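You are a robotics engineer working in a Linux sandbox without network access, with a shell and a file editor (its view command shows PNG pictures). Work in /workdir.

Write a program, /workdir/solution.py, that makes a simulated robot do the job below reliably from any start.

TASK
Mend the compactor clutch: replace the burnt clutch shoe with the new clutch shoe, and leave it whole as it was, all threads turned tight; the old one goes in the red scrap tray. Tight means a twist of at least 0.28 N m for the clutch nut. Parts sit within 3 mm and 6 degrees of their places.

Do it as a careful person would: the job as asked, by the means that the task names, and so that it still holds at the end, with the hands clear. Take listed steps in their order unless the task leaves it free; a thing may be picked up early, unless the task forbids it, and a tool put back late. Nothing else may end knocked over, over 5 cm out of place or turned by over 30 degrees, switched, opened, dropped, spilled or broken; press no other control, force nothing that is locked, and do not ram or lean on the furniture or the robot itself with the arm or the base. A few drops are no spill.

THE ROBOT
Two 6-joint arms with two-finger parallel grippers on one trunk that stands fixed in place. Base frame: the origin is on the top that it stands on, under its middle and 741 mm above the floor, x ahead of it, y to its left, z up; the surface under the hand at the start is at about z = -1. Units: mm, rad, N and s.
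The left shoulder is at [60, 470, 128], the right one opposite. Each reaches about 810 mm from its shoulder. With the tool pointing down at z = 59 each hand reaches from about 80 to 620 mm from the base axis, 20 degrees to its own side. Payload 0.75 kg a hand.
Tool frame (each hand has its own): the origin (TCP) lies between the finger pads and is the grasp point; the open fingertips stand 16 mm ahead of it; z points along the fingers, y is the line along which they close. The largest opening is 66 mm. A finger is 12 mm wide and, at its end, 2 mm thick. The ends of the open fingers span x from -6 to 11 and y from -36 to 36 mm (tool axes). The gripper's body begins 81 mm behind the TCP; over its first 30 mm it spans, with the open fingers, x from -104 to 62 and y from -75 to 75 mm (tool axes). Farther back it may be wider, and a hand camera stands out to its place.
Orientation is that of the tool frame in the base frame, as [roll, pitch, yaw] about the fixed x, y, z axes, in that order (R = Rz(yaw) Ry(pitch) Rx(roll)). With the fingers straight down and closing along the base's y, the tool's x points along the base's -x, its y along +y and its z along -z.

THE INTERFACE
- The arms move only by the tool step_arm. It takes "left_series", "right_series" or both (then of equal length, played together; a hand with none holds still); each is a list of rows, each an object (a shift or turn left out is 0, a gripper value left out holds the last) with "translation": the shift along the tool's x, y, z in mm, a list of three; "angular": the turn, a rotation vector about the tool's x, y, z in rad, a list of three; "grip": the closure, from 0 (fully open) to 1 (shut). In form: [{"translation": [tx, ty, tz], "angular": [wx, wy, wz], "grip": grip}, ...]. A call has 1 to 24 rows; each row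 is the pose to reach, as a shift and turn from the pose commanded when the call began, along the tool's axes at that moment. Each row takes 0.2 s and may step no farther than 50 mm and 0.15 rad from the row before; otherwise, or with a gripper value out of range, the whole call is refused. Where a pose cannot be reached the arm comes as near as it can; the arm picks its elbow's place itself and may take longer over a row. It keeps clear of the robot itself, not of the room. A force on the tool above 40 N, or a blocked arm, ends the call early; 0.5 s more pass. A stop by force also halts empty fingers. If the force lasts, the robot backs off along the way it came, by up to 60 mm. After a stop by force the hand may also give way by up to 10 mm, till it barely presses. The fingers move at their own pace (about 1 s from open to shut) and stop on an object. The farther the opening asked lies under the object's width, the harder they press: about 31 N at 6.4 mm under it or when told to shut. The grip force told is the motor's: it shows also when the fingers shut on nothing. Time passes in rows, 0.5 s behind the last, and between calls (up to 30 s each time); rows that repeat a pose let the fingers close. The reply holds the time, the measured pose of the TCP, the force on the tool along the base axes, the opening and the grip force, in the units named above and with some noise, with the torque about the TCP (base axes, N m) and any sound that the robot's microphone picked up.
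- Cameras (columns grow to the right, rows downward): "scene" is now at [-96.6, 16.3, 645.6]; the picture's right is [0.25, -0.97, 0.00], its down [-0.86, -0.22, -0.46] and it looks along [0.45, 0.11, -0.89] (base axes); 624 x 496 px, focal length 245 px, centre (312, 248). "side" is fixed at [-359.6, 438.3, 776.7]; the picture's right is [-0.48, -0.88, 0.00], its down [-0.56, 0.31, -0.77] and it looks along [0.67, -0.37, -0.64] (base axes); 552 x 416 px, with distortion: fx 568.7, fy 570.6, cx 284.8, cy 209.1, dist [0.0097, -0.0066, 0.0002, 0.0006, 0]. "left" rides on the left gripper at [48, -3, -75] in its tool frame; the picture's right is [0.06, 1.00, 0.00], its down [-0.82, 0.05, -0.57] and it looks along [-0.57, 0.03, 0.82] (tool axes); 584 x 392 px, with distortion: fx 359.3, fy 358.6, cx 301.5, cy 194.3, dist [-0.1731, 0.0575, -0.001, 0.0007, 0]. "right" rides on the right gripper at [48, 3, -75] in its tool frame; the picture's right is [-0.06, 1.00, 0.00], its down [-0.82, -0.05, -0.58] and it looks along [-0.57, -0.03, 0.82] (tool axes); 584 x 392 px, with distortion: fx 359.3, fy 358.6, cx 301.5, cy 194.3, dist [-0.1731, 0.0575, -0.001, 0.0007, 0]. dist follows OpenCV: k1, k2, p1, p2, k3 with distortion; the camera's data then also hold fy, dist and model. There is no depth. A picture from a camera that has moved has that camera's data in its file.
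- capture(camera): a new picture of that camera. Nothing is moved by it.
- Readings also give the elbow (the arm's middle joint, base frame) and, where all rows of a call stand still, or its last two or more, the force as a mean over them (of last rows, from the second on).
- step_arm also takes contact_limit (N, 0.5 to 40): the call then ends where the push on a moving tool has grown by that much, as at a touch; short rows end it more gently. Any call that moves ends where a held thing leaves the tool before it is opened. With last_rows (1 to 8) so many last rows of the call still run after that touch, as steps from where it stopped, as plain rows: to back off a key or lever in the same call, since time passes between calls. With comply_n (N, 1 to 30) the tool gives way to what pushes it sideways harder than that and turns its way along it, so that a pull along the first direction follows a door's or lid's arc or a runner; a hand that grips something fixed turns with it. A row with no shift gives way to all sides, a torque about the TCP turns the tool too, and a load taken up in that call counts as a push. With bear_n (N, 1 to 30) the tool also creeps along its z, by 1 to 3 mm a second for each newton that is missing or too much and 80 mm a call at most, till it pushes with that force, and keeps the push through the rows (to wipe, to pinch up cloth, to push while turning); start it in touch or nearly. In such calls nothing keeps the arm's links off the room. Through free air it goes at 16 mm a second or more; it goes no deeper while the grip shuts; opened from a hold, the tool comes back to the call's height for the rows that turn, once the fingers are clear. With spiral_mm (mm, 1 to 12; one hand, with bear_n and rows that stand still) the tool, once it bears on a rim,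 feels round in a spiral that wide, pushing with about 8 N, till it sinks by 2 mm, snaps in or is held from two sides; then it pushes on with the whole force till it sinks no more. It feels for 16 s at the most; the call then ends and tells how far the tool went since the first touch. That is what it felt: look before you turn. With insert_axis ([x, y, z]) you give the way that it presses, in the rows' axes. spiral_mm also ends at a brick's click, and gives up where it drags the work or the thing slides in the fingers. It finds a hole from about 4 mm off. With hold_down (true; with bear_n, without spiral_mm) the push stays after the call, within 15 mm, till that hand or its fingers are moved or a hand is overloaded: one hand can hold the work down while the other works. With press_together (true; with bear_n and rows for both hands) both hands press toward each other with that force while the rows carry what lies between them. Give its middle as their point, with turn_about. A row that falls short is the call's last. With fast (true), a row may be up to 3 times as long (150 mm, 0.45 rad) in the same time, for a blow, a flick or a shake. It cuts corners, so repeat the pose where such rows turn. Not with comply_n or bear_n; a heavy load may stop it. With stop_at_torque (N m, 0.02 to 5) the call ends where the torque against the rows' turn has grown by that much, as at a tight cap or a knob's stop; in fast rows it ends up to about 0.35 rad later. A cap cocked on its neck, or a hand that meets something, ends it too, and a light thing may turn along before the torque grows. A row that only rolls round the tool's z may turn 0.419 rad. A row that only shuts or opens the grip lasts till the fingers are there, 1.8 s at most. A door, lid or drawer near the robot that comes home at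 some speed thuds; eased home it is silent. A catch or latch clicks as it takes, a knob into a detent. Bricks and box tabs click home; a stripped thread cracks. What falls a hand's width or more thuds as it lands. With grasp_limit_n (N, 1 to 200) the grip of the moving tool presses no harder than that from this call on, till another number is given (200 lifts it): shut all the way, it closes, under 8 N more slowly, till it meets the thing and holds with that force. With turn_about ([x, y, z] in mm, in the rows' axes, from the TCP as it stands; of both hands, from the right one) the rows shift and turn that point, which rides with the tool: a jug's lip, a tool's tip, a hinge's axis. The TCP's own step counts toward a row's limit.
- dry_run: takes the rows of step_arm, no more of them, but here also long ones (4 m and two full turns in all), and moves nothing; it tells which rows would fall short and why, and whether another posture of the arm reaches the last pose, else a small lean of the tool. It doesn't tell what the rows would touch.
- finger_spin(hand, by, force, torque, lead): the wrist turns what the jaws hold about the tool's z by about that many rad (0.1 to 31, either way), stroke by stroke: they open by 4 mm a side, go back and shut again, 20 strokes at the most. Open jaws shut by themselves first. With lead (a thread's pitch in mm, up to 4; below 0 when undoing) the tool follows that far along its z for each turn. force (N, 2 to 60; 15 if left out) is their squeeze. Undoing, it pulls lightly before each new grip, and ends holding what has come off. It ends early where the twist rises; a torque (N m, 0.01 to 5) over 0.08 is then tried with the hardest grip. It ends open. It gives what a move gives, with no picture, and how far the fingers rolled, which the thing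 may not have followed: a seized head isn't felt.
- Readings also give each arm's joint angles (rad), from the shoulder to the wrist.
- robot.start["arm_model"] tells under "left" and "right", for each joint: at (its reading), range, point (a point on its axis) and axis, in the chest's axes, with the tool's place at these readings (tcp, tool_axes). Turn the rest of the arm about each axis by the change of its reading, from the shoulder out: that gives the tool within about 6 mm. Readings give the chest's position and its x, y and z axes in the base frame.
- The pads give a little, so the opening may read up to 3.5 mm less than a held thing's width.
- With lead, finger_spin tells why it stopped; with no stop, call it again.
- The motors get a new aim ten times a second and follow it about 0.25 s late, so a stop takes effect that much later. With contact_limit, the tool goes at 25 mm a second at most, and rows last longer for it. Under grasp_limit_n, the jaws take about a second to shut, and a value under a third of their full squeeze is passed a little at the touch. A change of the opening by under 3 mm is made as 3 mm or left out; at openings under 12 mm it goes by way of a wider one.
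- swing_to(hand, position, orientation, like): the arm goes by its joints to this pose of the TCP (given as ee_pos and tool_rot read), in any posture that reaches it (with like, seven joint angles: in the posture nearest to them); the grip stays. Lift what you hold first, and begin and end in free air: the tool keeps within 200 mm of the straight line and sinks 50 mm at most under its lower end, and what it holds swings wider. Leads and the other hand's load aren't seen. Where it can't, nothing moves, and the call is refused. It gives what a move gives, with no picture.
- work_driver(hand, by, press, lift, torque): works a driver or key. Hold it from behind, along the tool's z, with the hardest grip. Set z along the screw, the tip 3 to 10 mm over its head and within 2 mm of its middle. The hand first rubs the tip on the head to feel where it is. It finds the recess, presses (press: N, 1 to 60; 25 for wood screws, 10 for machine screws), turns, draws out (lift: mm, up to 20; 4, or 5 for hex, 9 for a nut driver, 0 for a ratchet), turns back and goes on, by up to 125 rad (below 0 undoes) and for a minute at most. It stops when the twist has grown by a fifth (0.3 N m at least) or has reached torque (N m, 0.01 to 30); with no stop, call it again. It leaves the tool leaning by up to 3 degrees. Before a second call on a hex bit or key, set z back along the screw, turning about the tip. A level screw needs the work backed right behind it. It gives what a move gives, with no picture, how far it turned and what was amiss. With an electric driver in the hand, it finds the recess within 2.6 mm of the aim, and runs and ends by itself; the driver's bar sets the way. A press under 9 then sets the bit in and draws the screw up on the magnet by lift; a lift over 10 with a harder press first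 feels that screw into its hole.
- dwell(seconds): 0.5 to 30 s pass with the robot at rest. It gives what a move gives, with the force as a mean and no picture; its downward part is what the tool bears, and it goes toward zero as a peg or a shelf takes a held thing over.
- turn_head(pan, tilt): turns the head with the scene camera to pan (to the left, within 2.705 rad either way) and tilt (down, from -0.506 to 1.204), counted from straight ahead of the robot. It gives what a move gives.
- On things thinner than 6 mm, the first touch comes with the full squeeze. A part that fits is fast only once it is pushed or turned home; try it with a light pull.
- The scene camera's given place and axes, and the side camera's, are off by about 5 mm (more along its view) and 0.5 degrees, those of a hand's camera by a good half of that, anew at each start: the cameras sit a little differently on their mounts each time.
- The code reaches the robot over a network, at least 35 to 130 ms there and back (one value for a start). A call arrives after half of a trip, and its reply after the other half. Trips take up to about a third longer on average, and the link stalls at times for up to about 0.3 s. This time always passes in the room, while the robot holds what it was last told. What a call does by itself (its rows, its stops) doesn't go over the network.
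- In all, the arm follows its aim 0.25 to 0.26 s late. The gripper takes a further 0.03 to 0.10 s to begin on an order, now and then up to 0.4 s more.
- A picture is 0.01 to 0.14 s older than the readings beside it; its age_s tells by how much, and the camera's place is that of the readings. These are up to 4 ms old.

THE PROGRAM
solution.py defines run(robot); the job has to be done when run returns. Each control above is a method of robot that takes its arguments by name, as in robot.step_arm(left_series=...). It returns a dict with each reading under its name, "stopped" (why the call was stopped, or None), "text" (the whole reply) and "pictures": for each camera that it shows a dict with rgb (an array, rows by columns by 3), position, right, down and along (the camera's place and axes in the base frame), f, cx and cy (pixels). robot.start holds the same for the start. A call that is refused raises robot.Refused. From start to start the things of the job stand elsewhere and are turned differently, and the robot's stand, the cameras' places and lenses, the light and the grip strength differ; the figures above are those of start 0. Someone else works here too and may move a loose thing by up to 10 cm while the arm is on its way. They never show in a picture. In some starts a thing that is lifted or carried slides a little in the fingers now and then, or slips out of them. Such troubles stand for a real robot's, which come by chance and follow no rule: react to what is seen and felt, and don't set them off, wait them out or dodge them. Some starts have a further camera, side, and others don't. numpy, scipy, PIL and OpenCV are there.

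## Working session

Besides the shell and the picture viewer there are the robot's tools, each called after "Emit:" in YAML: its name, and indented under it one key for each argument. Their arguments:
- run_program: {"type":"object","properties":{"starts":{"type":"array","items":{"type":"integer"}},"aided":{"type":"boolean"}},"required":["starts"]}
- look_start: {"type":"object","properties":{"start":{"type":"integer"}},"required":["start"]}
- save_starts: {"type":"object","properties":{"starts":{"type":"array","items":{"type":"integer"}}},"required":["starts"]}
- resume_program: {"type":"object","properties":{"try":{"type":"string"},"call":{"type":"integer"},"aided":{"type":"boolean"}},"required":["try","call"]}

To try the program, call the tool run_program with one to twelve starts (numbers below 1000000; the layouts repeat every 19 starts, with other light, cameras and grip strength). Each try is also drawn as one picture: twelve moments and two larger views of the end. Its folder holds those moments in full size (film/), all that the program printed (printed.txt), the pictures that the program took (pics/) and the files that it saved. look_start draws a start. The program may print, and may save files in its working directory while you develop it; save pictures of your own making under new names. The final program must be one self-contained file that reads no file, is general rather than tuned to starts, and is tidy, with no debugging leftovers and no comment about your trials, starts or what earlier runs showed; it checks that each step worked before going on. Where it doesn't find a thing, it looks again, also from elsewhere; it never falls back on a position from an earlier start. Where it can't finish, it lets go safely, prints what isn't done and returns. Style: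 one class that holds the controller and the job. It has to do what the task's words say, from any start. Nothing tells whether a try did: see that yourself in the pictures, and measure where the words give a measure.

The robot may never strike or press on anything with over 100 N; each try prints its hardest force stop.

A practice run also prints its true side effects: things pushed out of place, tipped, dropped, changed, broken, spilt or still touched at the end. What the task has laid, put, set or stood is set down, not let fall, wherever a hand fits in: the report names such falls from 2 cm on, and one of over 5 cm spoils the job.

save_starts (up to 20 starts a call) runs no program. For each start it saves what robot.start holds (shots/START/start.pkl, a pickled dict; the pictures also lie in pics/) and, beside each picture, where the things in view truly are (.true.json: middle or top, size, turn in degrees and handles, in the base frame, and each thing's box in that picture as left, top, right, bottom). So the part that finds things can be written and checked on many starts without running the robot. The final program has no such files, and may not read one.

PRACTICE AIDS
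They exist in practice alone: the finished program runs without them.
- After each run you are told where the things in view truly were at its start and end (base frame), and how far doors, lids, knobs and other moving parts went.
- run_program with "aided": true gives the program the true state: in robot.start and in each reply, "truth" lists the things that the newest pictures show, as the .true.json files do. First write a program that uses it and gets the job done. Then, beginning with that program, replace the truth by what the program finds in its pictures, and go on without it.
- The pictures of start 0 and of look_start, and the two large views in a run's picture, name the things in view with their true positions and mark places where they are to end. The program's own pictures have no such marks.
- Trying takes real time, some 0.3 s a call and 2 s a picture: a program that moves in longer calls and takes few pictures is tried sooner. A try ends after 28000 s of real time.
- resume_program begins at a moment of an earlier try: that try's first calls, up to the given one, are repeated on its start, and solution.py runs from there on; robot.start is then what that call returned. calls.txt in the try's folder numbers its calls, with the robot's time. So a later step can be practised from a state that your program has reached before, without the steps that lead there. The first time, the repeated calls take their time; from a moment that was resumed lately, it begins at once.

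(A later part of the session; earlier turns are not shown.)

```bash
cd /workdir && cat runs/019_start14/log.txt | cut -c1-260 | tail -60; ls runs/019_start14; cat build.sh
```

```text
[59] -0.30842206111866766
[60] roll t=106 rel [  5.09  13.65 137.15] tilt 2.23 F [1.5, 0.0, 0.6] T [0.0, 0.03, 0.06] gap 0.0 22.5
[60] -0.30787609913014524
[61] roll t=108 rel [  5.09  13.45 137.15] tilt 2.12 F [0.8, 0.2, 1.1] T [0.03, 0.03, 0.05] gap 0.0 22.1
[61] -0.3066581498164975
[62] roll t=109 rel [  4.3   13.87 137.01] tilt 2.30 F [-0.3, 1.9, 0.7] T [0.0, 0.02, 0.02] gap 0.0 22.4
[62] -0.3067613561354352
[63] roll t=111 rel [  4.29  13.67 137.01] tilt 2.23 F [0.8, 0.0, 0.4] T [0.02, -0.01, 0.04] gap 0.0 21.8
[63] -0.31197483256685965
[64] roll t=112 rel [  4.39  13.47 137.02] tilt 2.15 F [-0.3, 0.1, 0.0] T [0.01, 0.0, 0.03] gap 0.0 21.6
[64] -0.3120198912257286
[65] roll t=114 rel [  4.6   13.97 137.01] tilt 2.33 F [1.3, 1.1, 0.8] T [0.01, 0.02, 0.05] gap 0.0 21.5
[65] -0.3037999752221836
[66]   !! step_arm None left hand out of reach, approached as far as the arm can: row 2 (row 2: joint 6 at its end (1 is at the shoulder); short by 2.0 mm and 0.122 rad)
[66] roll t=115 rel [  5.2   14.13 137.17] tilt 2.39 F [0.7, -0.2, -1.0] T [0.02, 0.0, 0.03] gap 0.0 22.4
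[66] -0.5445908371960191
[67]   !! step_arm None left hand out of reach, approached as far as the arm can: row 1 (row 1: joint 6 at its end (1 is at the shoulder); short by 2.0 mm and 0.087 rad)
[67] roll t=116 rel [  4.81  14.51 137.18] tilt 2.61 F [0.5, 1.4, -1.1] T [-0.06, -0.05, 0.04] gap 0.0 21.7
[67] -0.8392561702833174
[68]   !! step_arm None left hand out of reach, approached as far as the arm can: row 1 (row 1: joint 6 at its end (1 is at the shoulder); short by 1.0 mm and 0.087 rad)
[68] roll t=116 rel [  4.8   14.47 137.23] tilt 2.69 F [1.9, 1.2, 0.7] T [0.07, 0.04, 0.01] gap 0.0 21.3
[68] -1.1362849361676726
[69]   !! step_arm None left hand out of reach, approached as far as the arm can: row 1 (row 1: joint 6 at its end (1 is at the shoulder); short by 1.0 mm and 0.087 rad)
[69] roll t=117 rel [  4.8   14.42 137.28] tilt 2.94 F [2.2, 1.4, 0.4] T [0.05, 0.04, 0.0] gap 0.0 22.2
[69] -1.43735945205322
[70]   !! step_arm None left hand out of reach, approached as far as the arm can: row 1 (row 1: joint 6 at its end (1 is at the shoulder); short by 1.0 mm and 0.087 rad)
[70] roll t=118 rel [  4.79  14.36 137.35] tilt 3.16 F [3.2, 2.6, 0.4] T [0.02, 0.04, 0.02] gap 0.0 21.8
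[70] -1.7367326601084225
[71]   !! step_arm None left hand out of reach, approached as far as the arm can: row 1 (row 1: joint 6 at its end (1 is at the shoulder); short by 2.0 mm and 0.087 rad)
[71] roll t=119 rel [  4.78  14.29 137.43] tilt 3.60 F [2.5, 1.8, 0.3] T [0.06, 0.04, 0.0] gap 0.0 21.6
[71] -2.036858213145396
[72]   !! step_arm None left hand out of reach, approached as far as the arm can: row 1 (row 1: joint 6 at its end (1 is at the shoulder); short by 1.0 mm and 0.087 rad)
[72] roll t=120 rel [  4.78  14.28 137.43] tilt 3.60 F [1.7, 2.6, 0.4] T [0.06, 0.0, 0.06] gap 0.0 21.4
[72] -2.3348873968783748
[73]   !! step_arm None left hand out of reach, approached as far as the arm can: row 1 (row 1: joint 6 at its end (1 is at the shoulder); short by 1.0 mm and 0.087 rad)
[73] roll t=121 rel [  4.68  14.26 137.46] tilt 3.75 F [3.7, 1.2, 0.5] T [0.07, 0.04, 0.06] gap 0.0 21.6
[73] -2.6360158103498694
[74]   !! step_arm None left hand out of reach, approached as far as the arm can: row 1 (row 1: joint 6 at its end (1 is at the shoulder); short by 1.0 mm and 0.087 rad)
[74] roll t=122 rel [  4.66  14.14 137.69] tilt 4.37 F [2.5, 3.6, -0.5] T [-0.01, -0.02, 0.05] gap 0.0 21.8
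[74] -2.9359932511375626
[75]   !! step_arm None left hand out of reach, approached as far as the arm can: row 1 (row 1: joint 6 at its end (1 is at the shoulder); short by 2.0 mm and 0.087 rad)
[75] roll t=122 rel [  4.65  14.11 137.72] tilt 4.53 F [3.2, 4.6, 0.5] T [0.02, 0.01, 0.06] gap 0.0 21.8
[75] 3.0472320497792085
[76] roll t=124 rel [  4.63  13.95 137.69] tilt 4.87 F [4.5, 3.3, -0.5] T [0.04, -0.02, 0.08] gap 0.0 21.9
[76] -3.2119193006926325 -3.027113765008686 0.08097284580822124
[77] roll t=124 rel [  4.63  13.93 137.71] tilt 4.98 F [4.8, 4.4, 0.2] T [0.08, -0.02, 0.08] gap 0.0 21.7
[77] -3.2115613780592294 -3.0067621695136766 0.08093978310004595
[78] roll t=126 rel [  4.43  14.06 137.87] tilt 5.51 F [5.9, 3.4, -1.9] T [0.01, -0.02, 0.07] gap 0.0 21.5
[78] -3.2123450338508106 -2.9875522156727845 0.07080220006592486
[79] roll t=127 rel [  4.42  14.04 137.9 ] tilt 5.53 F [4.8, 5.5, -0.2] T [0.09, 0.0, 0.01] gap 0.0 21.7
[79] -3.2133708834990125 -2.968584267750346 0.00875604298369538
[80] roll t=128 rel [  4.31  13.99 137.94] tilt 5.87 F [5.7, 4.4, 3.0] T [0.06, 0.03, 0.1] gap 0.0 21.6
[80] -3.2112516774978275 -2.9464712820298526 0.095778502808035
[81] roll t=129 rel [  4.3   13.96 137.98] tilt 6.03 F [5.9, 4.7, 1.9] T [0.07, -0.03, 0.12] gap 0.0 22.3
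[81] -3.2129696292412055 -2.928195398427601 0.12043980639903801
[82] roll t=130 rel [  4.29  13.97 138.06] tilt 6.59 F [7.3, 4.7, -2.2] T [0.07, 0.0, 0.07] gap 0.0 21.7
[82] -3.213301503709962 -2.9085334228978676 0.06735733241922172
[83] roll t=131 rel [  4.19  13.97 138.06] tilt 6.59 F [7.1, 5.4, 0.4] T [0.02, -0.08, 0.06] gap 0.0 21.7
[83] -3.2130873256066117 -2.8883253220234635 0.06581714751288228
[86]   !! step_arm None left hand out of reach, approached as far as the arm can: row 2 (row 2: joint 6 at its end (1 is at the shoulder); short by 1.0 mm and 0.157 rad)
calls.txt
film
film.png
log.txt
pics
pics.pkl
printed.txt
solution.py
v0003_001_clutch.jpg
v0005_002_clutch.jpg
v0007_003_clutch.jpg
v0010_004_clutch.jpg
v0012_005_clutch.jpg
v0014_006_clutch.jpg
#!/bin/bash
# ./build.sh -> clean solution ; ./build.sh dev/x.py -> dev build
cd /workdir
if [ -n "$1" ]; then cat src/[a-y]_*.py dev/dev.py "$@" > solution.py; else cat src/[a-z]_*.py > solution.py; fi
python3 -m py_compile solution.py && rm -rf __pycache__
```

```bash
cd /workdir && cat src/a_head.py src/b_geom.py src/c_models.py
```

```text
"""Replace the burnt shoe of a compactor clutch.

The arm nearest to the clutch takes the stack apart (nut, washer, sheave, drum, cover), parks the
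parts on the table, swaps the shoe and builds the stack up again. The other arm ferries a shoe
where the first one cannot reach. Every pose comes from fitting the parts' edges in the hand
cameras' pictures; the same fits calibrate the arms, whose readings are off by some degrees.
Units are mm and rad.
"""
from types import SimpleNamespace

import cv2
import numpy as np
from scipy.optimize import least_squares
from scipy.spatial.transform import Rotation

UP = np.array([0.0, 0.0, 1.0])

# The arms.
TICK = 2 * np.pi / 4096                                       # resolution of the joint readings
FRICTION = np.array([6, 11, 9, 4.5, 5, 9.5]) * 1e-3           # lag of a moving joint behind its aim
JOINT_DOUBT = np.radians([2.0, 0.7, 0.9, 2.5, 2.5, 2.5])      # how far a joint's reading may be off
OPEN = 66.0
FINGERTIP = 16.0                                              # ahead of the TCP
# A finger's corners, y counted from its pad: the tip's two, then points on its long edges.
FINGER = np.array([[8.26, -0.1, 16], [-1.27, -0.13, 16], [-23.83, 6.27, -45],
                   [8.69, 2.43, 15], [15.65, 17.91, -20]])
EDGE_NOISE = 1.0                                              # px, generous as neighbours err alike


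# ---------------------------------------------------------------- poses (4 x 4 matrices)

def pose(shift=(0, 0, 0), turn=(0, 0, 0)):
    """The pose with this shift and this rotation vector."""
    T = np.eye(4)
    T[:3, :3] = cv2.Rodrigues(np.array(turn, float))[0]
    T[:3, 3] = shift
    return T


def inverse(T):
    I = np.eye(4)
    I[:3, :3] = T[:3, :3].T
    I[:3, 3] = -T[:3, :3].T @ T[:3, 3]
    return I


def apply(T, points):
    return np.asarray(points, float) @ T[:3, :3].T + T[:3, 3]


def turn_of(T):
    return Rotation.from_matrix(T[:3, :3]).as_rotvec()


def twist_of(T):
    """Shift and rotation vector of a pose as six numbers."""
    return np.r_[T[:3, 3], turn_of(T)]


def yaw_of(T):
    return np.arctan2(T[1, 0], T[0, 0])


def tilt_of(T):
    return np.arccos(min(1.0, abs(T[2, 2])))


def wrap(angle, period=2 * np.pi):
    return (angle + period / 2) % period - period / 2


def heading(angle):
    return np.array([np.cos(angle), np.sin(angle), 0.0])


def upright(place, yaw=0.0):
    return pose(place, (0, 0, yaw))


def downward(place, yaw):
    """Tool pose with the fingers straight down and the camera looking along this yaw."""
    return upright(place, yaw) @ np.diag([-1.0, 1.0, -1.0, 1.0])


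def raised(T, height):
    return pose(UP * height) @ T


def between(A, B, share):
    T = A @ pose(turn=turn_of(inverse(A) @ B) * share)
    T[:3, 3] = A[:3, 3] + (B[:3, 3] - A[:3, 3]) * share
    return T


# ---------------------------------------------------------------- arm kinematics

def forward(arm, q):
    """Tool pose at joint angles q, and its Jacobian (shift over turn)."""
    T = np.eye(4)
    points, axes = [], []
    for point, axis, angle in zip(arm.points, arm.axes, q):
        points.append(T[:3, :3] @ point + T[:3, 3])
        axes.append(T[:3, :3] @ axis)
        step = pose(turn=axis * angle)
        step[:3, 3] = point - step[:3, :3] @ point
        T = T @ step
    T = T @ arm.home
    axes = np.array(axes)
    return T, np.vstack([np.cross(axes, T[:3, 3] - np.array(points)).T, axes.T])


def backward(arm, goal, q):
    """Joint angles near q that give the pose, or None if there are none."""
    weight = np.array([1, 1, 1, 200, 200, 200.0])
    q = np.array(q, float)
    for _ in range(40):
        T, J = forward(arm, q)
        error = np.r_[goal[:3, 3] - T[:3, 3], turn_of(goal @ inverse(T))] * weight
        if np.linalg.norm(error) < 0.005:
            return q
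        J = J * weight[:, None]
        step = np.linalg.solve(J.T @ J + np.eye(6), J.T @ error)
        q += step / max(1.0, np.abs(step).max() / 0.4)
    return None


# ---------------------------------------------------------------- pictures

def camera_pose(picture):
    T = np.eye(4)
    axes = np.array([picture["right"], picture["down"], picture["along"]], float).T
    T[:3, :3] = Rotation.from_matrix(axes).as_matrix()
    T[:3, 3] = picture["position"]
    return T


def project(view, points):
    """Pixels of points that are given in the camera's frame."""
    depth = np.maximum(points[..., 2], 1.0)
    x, y = points[..., 0] / depth, points[..., 1] / depth
    k1, k2, p1, p2, k3 = view.dist
    r2 = np.minimum(x * x + y * y, 4.0)
    gain = 1 + r2 * (k1 + r2 * (k2 + r2 * k3))
    u = x * gain + 2 * p1 * x * y + p2 * (r2 + 2 * x * x)
    v = y * gain + 2 * p2 * x * y + p1 * (r2 + 2 * y * y)
    return np.stack([view.K[0, 0] * u + view.K[0, 2], view.K[1, 1] * v + view.K[1, 2]], -1)


def on_level(view, pixels, z):
    """Where the pixels' rays meet the level z (NaN for rays that do not go down)."""
    flat = cv2.undistortPoints(np.array(pixels, float).reshape(-1, 1, 2), view.K, view.dist)
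    rays = np.c_[flat.reshape(-1, 2), np.ones(len(flat))] @ view.camera[:3, :3].T
    eye = view.camera[:3, 3]
    return eye + rays * ((z - eye[2]) / np.where(rays[:, 2] < -0.05, rays[:, 2], np.nan))[:, None]


def sample(image, pixels):
    """Interpolated values of the image at an array of pixels."""
    flat = np.asarray(pixels, np.float32).reshape(-1, 2)
    rows = np.resize(flat, ((len(flat) + 999) // 1000 + 1, 1000, 2))
    values = cv2.remap(image, rows, None, cv2.INTER_LINEAR, borderMode=cv2.BORDER_REPLICATE)
    return values.reshape(-1, *image.shape[2:])[:len(flat)].reshape(*pixels.shape[:-1], *image.shape[2:])


def in_sight(view, pixels):
    """Which pixels lie in the picture and are not masked."""
    height, width = view.clear.shape
    u = np.clip(np.round(pixels[..., 0]), 0, width - 1).astype(int)
    v = np.clip(np.round(pixels[..., 1]), 0, height - 1).astype(int)
    return view.clear[v, u] > 0


# ---------------------------------------------------------------- edge models

def ring(radius, z, side="all", centre=(0, 0), count=None):
    """A level circle; side tells whether its near part, its far part or all of it shows."""
    count = count or int(np.clip(radius * 3, 28, 130))
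    angle = np.arange(count) * 2 * np.pi / count
    out = np.c_[np.cos(angle), np.sin(angle), np.zeros(count)]
    facing = {"near": 1, "far": -1, "all": 0}[side]
    return out * radius + [*centre, z], np.cross(UP, out), out * facing


def line(start, end, count, facing=(0, 0, 0)):
    """A straight edge that shows from the side that it is facing."""
    start, end = np.array(start, float), np.array(end, float)
    points = start + (end - start) * ((np.arange(count) + 0.5) / count)[:, None]
    along = (end - start) / np.linalg.norm(end - start)
    return points, np.tile(along, (count, 1)), np.tile(np.array(facing, float), (count, 1))


def shape(edges, solids=()):
    """Edges, and upright cylinders (x, y, radius, bottom, top) that may hide them."""
    points, tangents, facing = (np.concatenate(column) for column in zip(*edges))
    return SimpleNamespace(points=points, tangents=tangents, facing=facing, solids=list(solids))


def moved_edges(T, model):
    return apply(T, model.points), model.tangents @ T[:3, :3].T, model.facing @ T[:3, :3].T


def hidden(points, eye, solids):
    """Which points are behind one of the cylinders as seen from the eye."""
    sight = eye - points
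    rise = np.where(np.abs(sight[:, 2]) < 1e-6, 1e-6, sight[:, 2])
    behind = np.zeros(len(points), bool)
    for x, y, radius, bottom, top in solids:
        ends = np.clip((np.array([[bottom + 0.3], [top - 0.3]]) - points[:, 2]) / rise, 0, 1)
        first, last = ends.min(0), ends.max(0)
        offset = points[:, :2] - [x, y]
        nearest = -(offset * sight[:, :2]).sum(1) / ((sight[:, :2] ** 2).sum(1) + 1e-9)
        nearest = np.clip(nearest, first, last)[:, None]
        behind |= (last > first) & (np.linalg.norm(offset + sight[:, :2] * nearest, axis=1) < radius - 0.4)
    return behind


def outline(view, model, seen):
    """The model's visible edge points with their pixels and normals; seen is its pose in the camera."""
    eye = inverse(seen)[:3, 3]
    shows = ((eye - model.points) * model.facing).sum(1) >= 0
    shows &= ~hidden(model.points, eye, model.solids)
    pixels = project(view, apply(seen, model.points))
    along = project(view, apply(seen, model.points + 0.1 * model.tangents)) - pixels
    normals = along[:, ::-1] * [-1, 1] / (np.linalg.norm(along, axis=1, keepdims=True) + 1e-9)
    return model.points[shows], pixels[shows], normals[shows]


def nearest_edges(view, pixels, normals, reach):
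    """For each pixel the offset along its normal to the likeliest edge, and whether there is one."""
    steps = np.arange(-reach - 1, reach + 1.01, 0.5)
    across = pixels[:, None] + normals[:, None] * steps[:, None]
    along = (normals[:, ::-1] * [-1.3, 1.3])[:, None]
    profile = sum(sample(view.smooth, across + k * along) for k in (-1, 0, 1)) / 3
    slope = np.linalg.norm(profile[:, 2:] - profile[:, :-2], axis=2)
    middle, steps = slope[:, 1:-1], steps[2:-2]
    peak = (middle >= slope[:, 2:]) & (middle > slope[:, :-2]) & (middle > view.faint)
    merit = np.where(peak, np.sqrt(middle) * np.exp(-(steps / reach) ** 2), 0)
    best, rows = merit.argmax(1), np.arange(len(pixels))
    before, here, after = (slope[rows, best + k] for k in range(3))
    offset = steps[best] + 0.25 * (before - after) / np.minimum(before - 2 * here + after, -1e-6)
    return offset, merit.max(1) > 0


def fit_edges(view, model, guess, spread, reaches=(7, 5, 3, 2), pivot=(0, 0, 0)):
    """Refine a model's pose in the camera. spread is the doubt in its six coordinates about the pivot."""
    about = pose(pivot)
    spread = np.array(spread, float)

    def seen_at(x):
        return guess @ about @ pose(x[:3], x[3:]) @ inverse(about)

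    x = np.zeros(6)
    fit = SimpleNamespace(seen=guess, support=0.0, count=0, doubt=np.diag(spread ** 2))
    for reach in reaches:
        points, pixels, normals = outline(view, model, seen_at(x))
        shown = in_sight(view, pixels)
        if shown.sum() < 12:
            return fit
        offset, found = nearest_edges(view, pixels[shown], normals[shown], reach)
        points, normals = points[shown][found], normals[shown][found]
        targets = pixels[shown][found] + normals * offset[found, None]

        def misses(x):
            return ((project(view, apply(seen_at(x), points)) - targets) * normals).sum(1)

        for _ in range(4):
            miss = misses(x)
            J = np.array([(misses(x + d) - miss) / d.sum() for d in np.diag([.01] * 3 + [1e-4] * 3)]).T
            weight = 1 / (1 + (miss / (reach / 4)) ** 2) / EDGE_NOISE ** 2
            information = J.T @ (J * weight[:, None]) + np.diag(spread ** -2)
            x = x - np.linalg.solve(information, J.T @ (weight * miss) + x / spread ** 2)
        count = int((np.abs(misses(x)) < 0.9).sum())
        fit = SimpleNamespace(seen=seen_at(x), support=count / shown.sum(), count=count,
                              doubt=np.linalg.inv(information))
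    return fit


def edge_field(view, blur):
    """Per pixel the doubled direction of the nearby edges, of length 1 on a clear edge."""
    dx = cv2.Sobel(view.smooth, cv2.CV_32F, 1, 0) / 8
    dy = cv2.Sobel(view.smooth, cv2.CV_32F, 0, 1) / 8
    xx, yy, xy = (cv2.GaussianBlur((a * b).sum(2), (0, 0), blur) for a, b in ((dx, dx), (dy, dy), (dx, dy)))
    return np.dstack([xx - yy, 2 * xy]) / (xx + yy + (1.3 * view.faint) ** 2)[..., None]


def scan_edges(view, model, guess, shifts, blur, keep=3):
    """Try the model at all these shifts (in its own frame); give the best few poses that lie apart."""
    points, _, normals = outline(view, model, guess)
    thin = max(1, len(points) // 120)
    points, normals = points[::thin], normals[::thin]
    doubled = np.c_[normals[:, 0] ** 2 - normals[:, 1] ** 2, 2 * normals[:, 0] * normals[:, 1]]
    pixels = project(view, apply(guess, points + shifts[:, None]))
    shown = in_sight(view, pixels)
    score = ((sample(edge_field(view, blur), pixels) * doubled).sum(2) * shown).sum(1)
    score /= np.maximum(shown.sum(1), 0.6 * len(points))
    apart = 3 * blur * guess[2, 3] / view.K[0, 0]
    poses = []
    for _ in range(keep):
        best = shifts[score.argmax()]
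        poses.append(guess @ pose(best))
        score[np.linalg.norm((shifts - best)[:, :2], axis=1) < apart] = -1
    return poses


def grid(radius, step, levels=(0,)):
    """Level shifts within a radius, at each of the heights."""
    span = np.arange(-(radius // step), radius // step + 1) * step
    shifts = np.array(np.meshgrid(span, span, levels), float).reshape(3, -1).T
    return shifts[np.hypot(shifts[:, 0], shifts[:, 1]) <= radius]


def finger_edges(gap):
    """The fingers' outlines in the tool's frame."""
    edges = []
    for side in (1, -1):
        near, far, inner, heel, outer = (FINGER + [0, gap / 2, 0]) * [1, side, 1]
        edges += [line(0.85 * near + 0.15 * far, 0.15 * near + 0.85 * far, 14),
                  line(0.97 * far + 0.03 * inner, inner, 30), line(0.97 * heel + 0.03 * outer, outer, 25)]
    return shape(edges)


def mask_fingers(view, mount, gap):
    """Take the fingers out of the part of the picture that is searched."""
    cover = np.zeros_like(view.clear)
    height, width = cover.shape
    for side in (1, -1):
        near, far, inner, heel, outer = (FINGER + [0, gap / 2, 0]) * [1, side, 1]
        corners = [outer, heel, near, far, (far + inner) / 2, inner, inner + 0.15 * (inner - far)]
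        pixels = project(view, apply(inverse(mount), corners))
        border = width * (1 + 3 * side)
        rest = [[pixels[-1, 0], 2 * height], [border, 2 * height], [border, pixels[0, 1] - 30]]
        cv2.fillPoly(cover, [np.round(np.vstack([pixels, rest])).astype(np.int32)], 1)
    view.clear[cv2.dilate(cover, np.ones((7, 7), np.uint8)) > 0] = 0


# ---------------------------------------------------------------- the clutch (z from the table)

def stand_edges():
    edges = []
    for sx, sy in ((1, 1), (-1, 1), (-1, -1), (1, -1)):
        edges.append(ring(7.95, 13.4, centre=(52 * sx, 42 * sy)))
    for s in (1, -1):
        edges.append(line((64.95 * s, -50, 10.8), (64.95 * s, 50, 10.8), 30, (-s, 0, 0)))
        edges.append(line((-60, 54.95 * s, 10.8), (60, 54.95 * s, 10.8), 30, (0, -s, 0)))
    return edges


def stack_model():
    return shape(stand_edges() + [ring(54.5, 85.9, "far"), ring(54.5, 50, "near"), ring(29, 108), ring(19.83, 117.2, "far")],
                 [(0, 0, 54.5, 50, 86), (0, 0, 29, 87, 90), (0, 0, 29, 105, 108), (0, 0, 20, 108, 117), (0, 0, 11, 117, 130)])



def hexagon(across, z):
    corners = [heading((k + 0.5) * np.pi / 3) * across / np.sqrt(3) + UP * z for k in range(7)]
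    return [line(0.85 * a + 0.15 * b, 0.15 * a + 0.85 * b, 10) for a, b in zip(corners, corners[1:])]


def nut_model():
    """z from the nut's underside; a flat faces x."""
    return shape(hexagon(19, 9.8))
```

```bash
cd /workdir && cat src/d_ctrl.py dev/dev.py
```

```text
class Trouble(Exception):
    """A step did not work."""


class ClutchJob:
    """The controller of the two arms, and the job."""

    def __init__(self, robot):
        self.robot = robot
        self.reading = robot.start
        self.arms = [self.new_arm(name) for name in ("left", "right")]
        self.sightings = []
        self.clutch = self.clutch_guess = None

    def new_arm(self, name):
        """An arm's model, with all its joints turned back to zero, and its state."""
        start = self.robot.start
        model = start["arm_model"][name]
        joints = [0, 1, 3, 4, 5, 6]
        chest = np.array(start["chest position"])
        axes = np.array(model["axis"])[joints]
        tool = pose(np.array(model["tcp"]) + chest)
        tool[:3, :3] = Rotation.from_matrix(np.array(model["tool_axes"]).T).as_matrix()
        arm = SimpleNamespace(
            name=name, points=np.array(model["point"])[joints] + chest, home=tool,
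            axes=axes / np.linalg.norm(axes, axis=1, keepdims=True), joints=joints,
            zero=np.array(model["at"])[joints], limits=np.array(model["range"])[joints],
            offset=np.zeros(6), lag=np.c_[np.zeros(6), FRICTION],
            lag_doubt=np.tile(np.diag([6e-3, 2e-3]) ** 2, (6, 1, 1)), mount_fit=None, holding=None)
        arm.limits = arm.limits - arm.zero[:, None]
        arm.shoulder = arm.points[1]
        self.read_arm(arm)
        arm.aim = forward(arm, arm.q)[0]
        arm.mount = arm.read_mount = inverse(arm.aim) @ camera_pose(start["pictures"][name])
        return arm

    # ------------------------------------------------------------ readings

    def call(self, control, **arguments):
        """Use a control that moves or waits, and take in its readings."""
        self.reading = getattr(self.robot, control)(**arguments)
        for arm in self.arms:
            self.read_arm(arm)
            if "now the measured one" in self.reading["text"] and f"{arm.name}_series" in arguments:
                arm.aim = forward(arm, arm.q)[0]
        return self.reading

    def read_arm(self, arm):
        T = pose(self.reading[f"{arm.name}_ee_pos"])
        T[:3, :3] = Rotation.from_euler("xyz", self.reading[f"{arm.name}_tool_rot"]).as_matrix()
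        q = np.array(self.reading[f"{arm.name}_joint angles"])[arm.joints] - arm.zero
        exact = backward(arm, T, q)
        arm.q = exact if exact is not None and np.abs(exact - q).max() < 4 * TICK else q
        arm.gap = self.reading[f"{arm.name}_finger_gap"]
        arm.squeeze = self.reading[f"{arm.name}_gripper_force"]
        arm.force = np.array(self.reading[f"{arm.name}_contact_force"])

    def tool(self, arm):
        """Where the tool truly is."""
        return forward(arm, arm.q + arm.offset)[0]

    def bearing(self, arm, place):
        """The direction from the arm's shoulder to a place."""
        return np.arctan2(place[1] - arm.shoulder[1], place[0] - arm.shoulder[0])

    def tool_yaw(self, arm, T):
        """The tool's yaw, counted so that the wrist need not pass its stop."""
        bearing = self.bearing(arm, T[:3, 3])
        return bearing + wrap(yaw_of(T) + np.pi - bearing)

    # ------------------------------------------------------------ motion

    def joints_for(self, arm, goal, near):
        """The joint readings at which the tool is truly at the goal, or None if out of reach."""
        q = backward(arm, goal, near + arm.offset)
        if q is None:
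            return None
        q -= arm.offset
        inside = (q > arm.limits[:, 0] + 0.03) & (q < arm.limits[:, 1] - 0.03)
        return q if inside.all() and q[2] + arm.zero[2] > 0.36 else None

    def way(self, arm, start, goal, step):
        """Poses along the straight line to the goal."""
        ends = [(T[:3, 3], self.tool_yaw(arm, T)) for T in (start, goal)]
        leans = [turn_of(T @ inverse(downward(*end))) for T, end in zip((start, goal), ends)]
        shift, turn, lean = ends[1][0] - ends[0][0], ends[1][1] - ends[0][1], leans[1] - leans[0]
        angle = abs(turn) + np.linalg.norm(lean)
        count = int(np.ceil(max(np.linalg.norm(shift) / step, angle / min(0.1, step / 100), 1e-6)))
        return [pose(ends[0][0] + shift * s, leans[0] + lean * s) @ downward((0, 0, 0), ends[0][1] + turn * s)
                for s in np.arange(1, count + 1) / count]

    def follow(self, arm, poses, free=True):
        """Lead the tool through true poses. Each joint is aimed ahead by the lag that its friction causes."""
        q, side, aims = arm.q, np.zeros(6), []
        for goal in poses:
            before, q = q, self.joints_for(arm, goal, q)
            if q is None:
                raise Trouble(f"the {arm.name} arm cannot reach {np.round(goal[:3, 3])}")
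            if len(poses) == 1:
                side = np.sign(q - before) * (np.abs(q - before) > 0.55 * TICK)
            else:
                side = np.clip(side + (q - before) / (0.7 * TICK), -1, 1)
            aims.append(q - arm.lag[:, 0] + arm.lag[:, 1] * side)
        start = arm.q
        for first in range(0, len(aims), 22):
            self.send(arm, [forward(arm, aim)[0] for aim in aims[first:first + 22]])
        if free and np.linalg.norm(arm.force - [0, 0, min(0, arm.force[2])]) < 7:
            self.learn_lag(arm, start, side, aims[-1], np.abs(q - before))

    def send(self, arm, aims, **options):
        """Command poses as they are, one a row."""
        rows, last = [], arm.aim
        for aim in aims:
            step = twist_of(inverse(last) @ aim)
            count = int(max(np.linalg.norm(step[:3]) / 48, np.linalg.norm(step[3:]) / 0.14)) + 1
            rows += [between(last, aim, (k + 1) / count) for k in range(count)]
            last = aim
        for first in range(0, len(rows), 23):
            part = rows[first:first + 23]
            twists = [twist_of(inverse(arm.aim) @ T) for T in part + part[-1:]]
            series = [{"translation": t[:3].tolist(), "angular": t[3:].tolist()} for t in twists]
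            reply = self.call("step_arm", **{f"{arm.name}_series": series}, **options)
            arm.aim = part[-1]
            if reply["stopped"] or "short" in reply["text"]:
                arm.aim = forward(arm, arm.q)[0]
                raise Trouble(f"the {arm.name} arm stopped: {reply['stopped'] or 'it fell short'}")

    def lose_aim(self, arm):
        """After a move that the robot ended by itself, take the aim to be where the arm rests."""
        arm.aim = forward(arm, arm.q - arm.lag[:, 0])[0]
        arm.lag_doubt[:, 0, 0] += 8e-3 ** 2

    def learn_lag(self, arm, start, side, aim, pace):
        """Update each joint's sag and friction from where it came to rest (a Kalman filter)."""
        moved = arm.q - start
        side = np.where(np.abs(side) > 0.99, side, np.sign(moved) * (np.abs(moved) > 1.5 * TICK))
        arm.lag_doubt[:, 0, 0] += (0.01 * np.abs(moved).max()) ** 2 + 4e-4 ** 2
        arm.lag_doubt[:, 1, 1] += 2e-4 ** 2
        for j in np.flatnonzero(side):
            row = np.array([1.0, -side[j]])
            doubt = arm.lag_doubt[j]
            gain = doubt @ row / (row @ doubt @ row + 7e-4 ** 2 + (0.08 * pace[j]) ** 2)
            arm.lag[j] += gain * (arm.q[j] - aim[j] - row @ arm.lag[j])
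            arm.lag_doubt[j] = doubt - np.outer(gain, row @ doubt)
        arm.lag[:, 1] = np.clip(arm.lag[:, 1], 0.4 * FRICTION, 2.5 * FRICTION)

    def move(self, arm, goal, step=30.0):
        """Go straight to a true pose, easing in at the end."""
        poses = self.way(arm, self.tool(arm), goal, step)
        if step > 8:
            poses[-1:] = [between(([self.tool(arm)] + poses)[-2], goal, s) for s in (0.65, 0.9, 1.0)]
        self.follow(arm, poses)

    def miss(self, arm, goal):
        """How far the tool is off the goal; its height and its turn count less."""
        T = self.tool(arm)
        return np.linalg.norm(np.r_[(goal[:3, 3] - T[:3, 3]) * [1, 1, 0.5], 40 * turn_of(goal @ inverse(T))])

    def settle(self, arm, goal, within=0.55):
        for _ in range(7):
            if self.miss(arm, goal) < within:
                return
            self.follow(arm, [goal])
            within *= 1.07

    def lean(self, arm, goal, step=2.5):
        """Aim at a true pose with no allowance for friction, so that the arm pulls towards it like a spring."""
        q = self.joints_for(arm, goal, arm.q)
        if q is None:
            raise Trouble(f"the {arm.name} arm cannot reach {np.round(goal[:3, 3])}")
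        aim = forward(arm, q - arm.lag[:, 0])[0]
        count = int(np.linalg.norm(aim[:3, 3] - arm.aim[:3, 3]) / step) + 1
        self.send(arm, [between(arm.aim, aim, (k + 1) / count) for k in range(count)])

    def roll(self, arm, angle, rise=0.0, step=0.4, **options):
        """Turn the wrist alone, clockwise as seen from above."""
        count = int(abs(angle) / step) + 1
        shares = [(k + 1) / count for k in range(count)] + [1.0]
        series = [{"translation": [0, 0, -rise * s], "angular": [0, 0, angle * s]} for s in shares]
        self.call("step_arm", **{f"{arm.name}_series": series}, **options)
        arm.aim = arm.aim @ pose((0, 0, -rise), (0, 0, angle))

    def set_fingers(self, arm, opening):
        row = {"grip": float(np.clip(1 - opening / OPEN, 0, 1))}
        self.call("step_arm", **{f"{arm.name}_series": [row] * 3})

    # ------------------------------------------------------------ looking

    def view_of(self, picture):
        rgb = np.asarray(picture["rgb"], np.float32)
        smooth = cv2.GaussianBlur(rgb, (0, 0), 0.7)
        grain = np.median(np.linalg.norm(smooth[:, 1:] - smooth[:, :-1], axis=2))
        clear = np.zeros(rgb.shape[:2], np.uint8)
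        clear[4:-4, 4:-4] = 1
        K = np.array([[picture["f"], 0, picture["cx"]], [0, picture.get("fy", picture["f"]), picture["cy"]], [0, 0, 1]])
        return SimpleNamespace(smooth=smooth, faint=max(2.5, 2.5 * grain), clear=clear, K=K,
                               dist=np.array(picture.get("dist", np.zeros(5)), float), camera=camera_pose(picture))

    def look(self, arm):
        """A new picture of the arm's camera, with the camera's true pose."""
        view = self.view_of(self.robot.capture(camera=arm.name)["pictures"][arm.name])
        q = backward(arm, view.camera @ inverse(arm.read_mount), arm.q)
        view.q = q if q is not None and np.abs(q - arm.q).max() < 0.02 else arm.q
        if arm.mount_fit is None:
            self.find_mount(arm, view)
        view.camera = forward(arm, view.q + arm.offset)[0] @ arm.mount
        mask_fingers(view, arm.mount, arm.gap)
        return view

    def find_mount(self, arm, view):
        """Measure how the camera sits on the hand from the outlines of the fingers."""
        fingers, guess = finger_edges(arm.gap), inverse(arm.read_mount)
        spread = [3] * 3 + [0.007] * 3
        fits = [fit_edges(view, fingers, seen, spread, (9, 6, 4, 3, 2))
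                for seen in scan_edges(view, fingers, guess, grid(9, 0.75, np.arange(-8, 8.1, 2)), 2.5)]
        best = max(fits, key=lambda fit: fit.count)
        if best.support > 0.7:
            arm.mount_fit, arm.mount = best, inverse(best.seen)

    def calibrate(self):
        """Fit the joints' offsets, the cameras' mounts and the clutch's place to all sightings of it."""
        arms = [arm for arm in self.arms if any(s.arm is arm for s in self.sightings)]
        pivot = pose(UP * 80)
        mount_floor = np.diag([0.1] * 3 + [0.001] * 3) ** 2
        mount_roots = [np.linalg.cholesky(arm.mount_fit.doubt + mount_floor) for arm in arms]

        def unpack(x):
            clutch = self.clutch_guess @ upright(x[:3] * [10, 10, 8], 0.1 * x[3])
            parts = x[4:].reshape(-1, 2, 6)
            mounts = [root @ part[1] for root, part in zip(mount_roots, parts)]
            return clutch, {arm.name: (part[0] * JOINT_DOUBT, inverse(arm.mount_fit.seen @ pose(m[:3], m[3:])))
                            for arm, part, m in zip(arms, parts, mounts)}

        def misses(x):
            clutch, state = unpack(x)
            terms = [x]
            for s in self.sightings:
                offset, mount = state[s.arm.name]
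                found = forward(s.arm, s.q + offset)[0] @ mount @ s.seen
                terms.append(s.weight @ twist_of(inverse(clutch @ pivot) @ found @ pivot))
            return np.concatenate(terms)

        result = least_squares(misses, np.zeros(4 + 12 * len(arms)), loss="soft_l1", f_scale=2.5, max_nfev=15)
        self.clutch, state = unpack(result.x)
        for arm in arms:
            arm.offset, arm.mount = state[arm.name]
        return result

    def sight_clutch(self, arm, model, radius):
        """Find the clutch in a new picture, within a radius of where it is thought to be."""
        view = self.look(arm)
        guess = inverse(view.camera) @ self.clutch
        starts = [guess]
        if radius > 3:
            levels = np.arange(-3, 4) * radius / 12
            starts = scan_edges(view, model, guess, grid(radius, max(1.0, radius / 24), levels), 2.5)
        spread = [4] * 3 + [0.06 if radius > 20 else 0.02] * 3
        fits = [fit_edges(view, model, seen, spread, (9, 7, 5, 3, 2, 2), UP * 80) for seen in starts]
        best = max(fits, key=lambda fit: fit.count)
        self.show(view, model, best, "clutch")
        if best.support < 0.6 or best.count < 100 or arm.mount_fit is None:
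            return False
        doubt = best.doubt + np.diag([0.3] * 3 + [0.0015] * 3) ** 2
        self.sightings.append(SimpleNamespace(arm=arm, q=view.q, seen=best.seen,
                                              weight=np.linalg.inv(np.linalg.cholesky(doubt))))
        return True

    def show(self, view, model, fit, name):
        pass


import pickle, os, time, traceback
np.set_printoptions(precision=2, suppress=True, linewidth=200)
STD = ('time', 'left_', 'right_', 'left joints', 'right joints', 'chest', 'head')
class Dev(ClutchJob):
    def __init__(self, robot):
        self.ncall = 0; self.nshow = 0; self.pics = []; self.truth = {}
        self.logf = open('log.txt', 'w')
        outer = self
        class Spy:
            Refused = robot.Refused; start = robot.start
            def __getattr__(s, name):
                def f(**k):
                    r = getattr(robot, name)(**k); outer.ncall += 1; outer.spy(name, k, r); return r
                return f
        for o in robot.start.get('truth') or []: self.truth[o['name']] = o
        self.setup(Spy())
    def setup(self, robot): ClutchJob.__init__(self, robot)
    def log(self, *a): print(f'[{self.ncall}]', *a, file=self.logf, flush=True)
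    def spy(self, name, k, r):
        for o in r.get('truth') or []: self.truth[o['name']] = o
        ex = [l for l in r['text'].split('\n') if not l.startswith(STD) and l != 'taken']
        if ex or r.get('stopped'): self.log('  !!', name, r.get('stopped'), *ex)
        if name == 'capture': self.lastpic = r['pictures'][k['camera']]
    def state(self, arm, tag=''):
        T = self.tool(arm); r = self.reading
        rel = T[:3, 3] - (self.clutch[:3, 3] if self.clutch is not None else 0)
        self.log(tag, f"t={r['time']:.0f}", 'rel', rel, 'tilt %.2f' % np.degrees(tilt_of(T)), 'F', r[arm.name + '_contact_force'], 'T', r[arm.name + '_torque'], 'gap', arm.gap, arm.squeeze)
    def show(self, view, model, fit, name):
        self.nshow += 1
        P, uv, n = outline(view, model, fit.seen); k = in_sight(view, uv)
        im = np.ascontiguousarray(self.lastpic['rgb'][..., ::-1]).astype(np.uint8)
        im = cv2.resize(im, None, fx=1.5, fy=1.5, interpolation=cv2.INTER_CUBIC)
        for u in uv[k]: cv2.circle(im, tuple(np.round(((u + .5) * 1.5 - .5) * 16).astype(int)), 12, (0, 255, 0), -1, cv2.LINE_AA, 4)
        cv2.putText(im, f'{self.ncall} {name} {fit.support:.2f}', (5, 20), 0, .7, (255, 255, 255), 2)
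        cv2.imwrite(f'v{self.ncall:04d}_{self.nshow:03d}_{name}.jpg', im)
        T = inverse(self.clutch) @ view.camera @ fit.seen if self.clutch is not None else fit.seen
        self.log('  see', name, 'sup %.2f n %d' % (fit.support, fit.count), 'in clutch', T[:3, 3], np.degrees(turn_of(T)))
    def keep(self, arm, tag):
        v = self.look(arm)
        self.pics.append(dict(tag=tag, call=self.ncall, pic=self.lastpic, camera=v.camera, mount=arm.mount, gap=arm.gap, q=v.q, clutch=self.clutch, truth=dict(self.truth), arm=arm.name))
        pickle.dump(self.pics, open('pics.pkl', 'wb'))
        return v
    def mark(self, name):
        d = {k: v for k, v in self.__dict__.items() if k not in ('robot', 'logf', 'pics', 'lastpic')}
        d['reading'] = {k: v for k, v in self.reading.items() if k != 'pictures'}
        pickle.dump(d, open(f'state_{name}.pkl', 'wb')); self.log('MARK', name)
class Resumed(Dev):
    def __init__(self, robot, path):
        self.path = path; Dev.__init__(self, robot)
    def setup(self, robot):
        self.__dict__.update(pickle.load(open(self.path, 'rb'))); self.robot = robot
```

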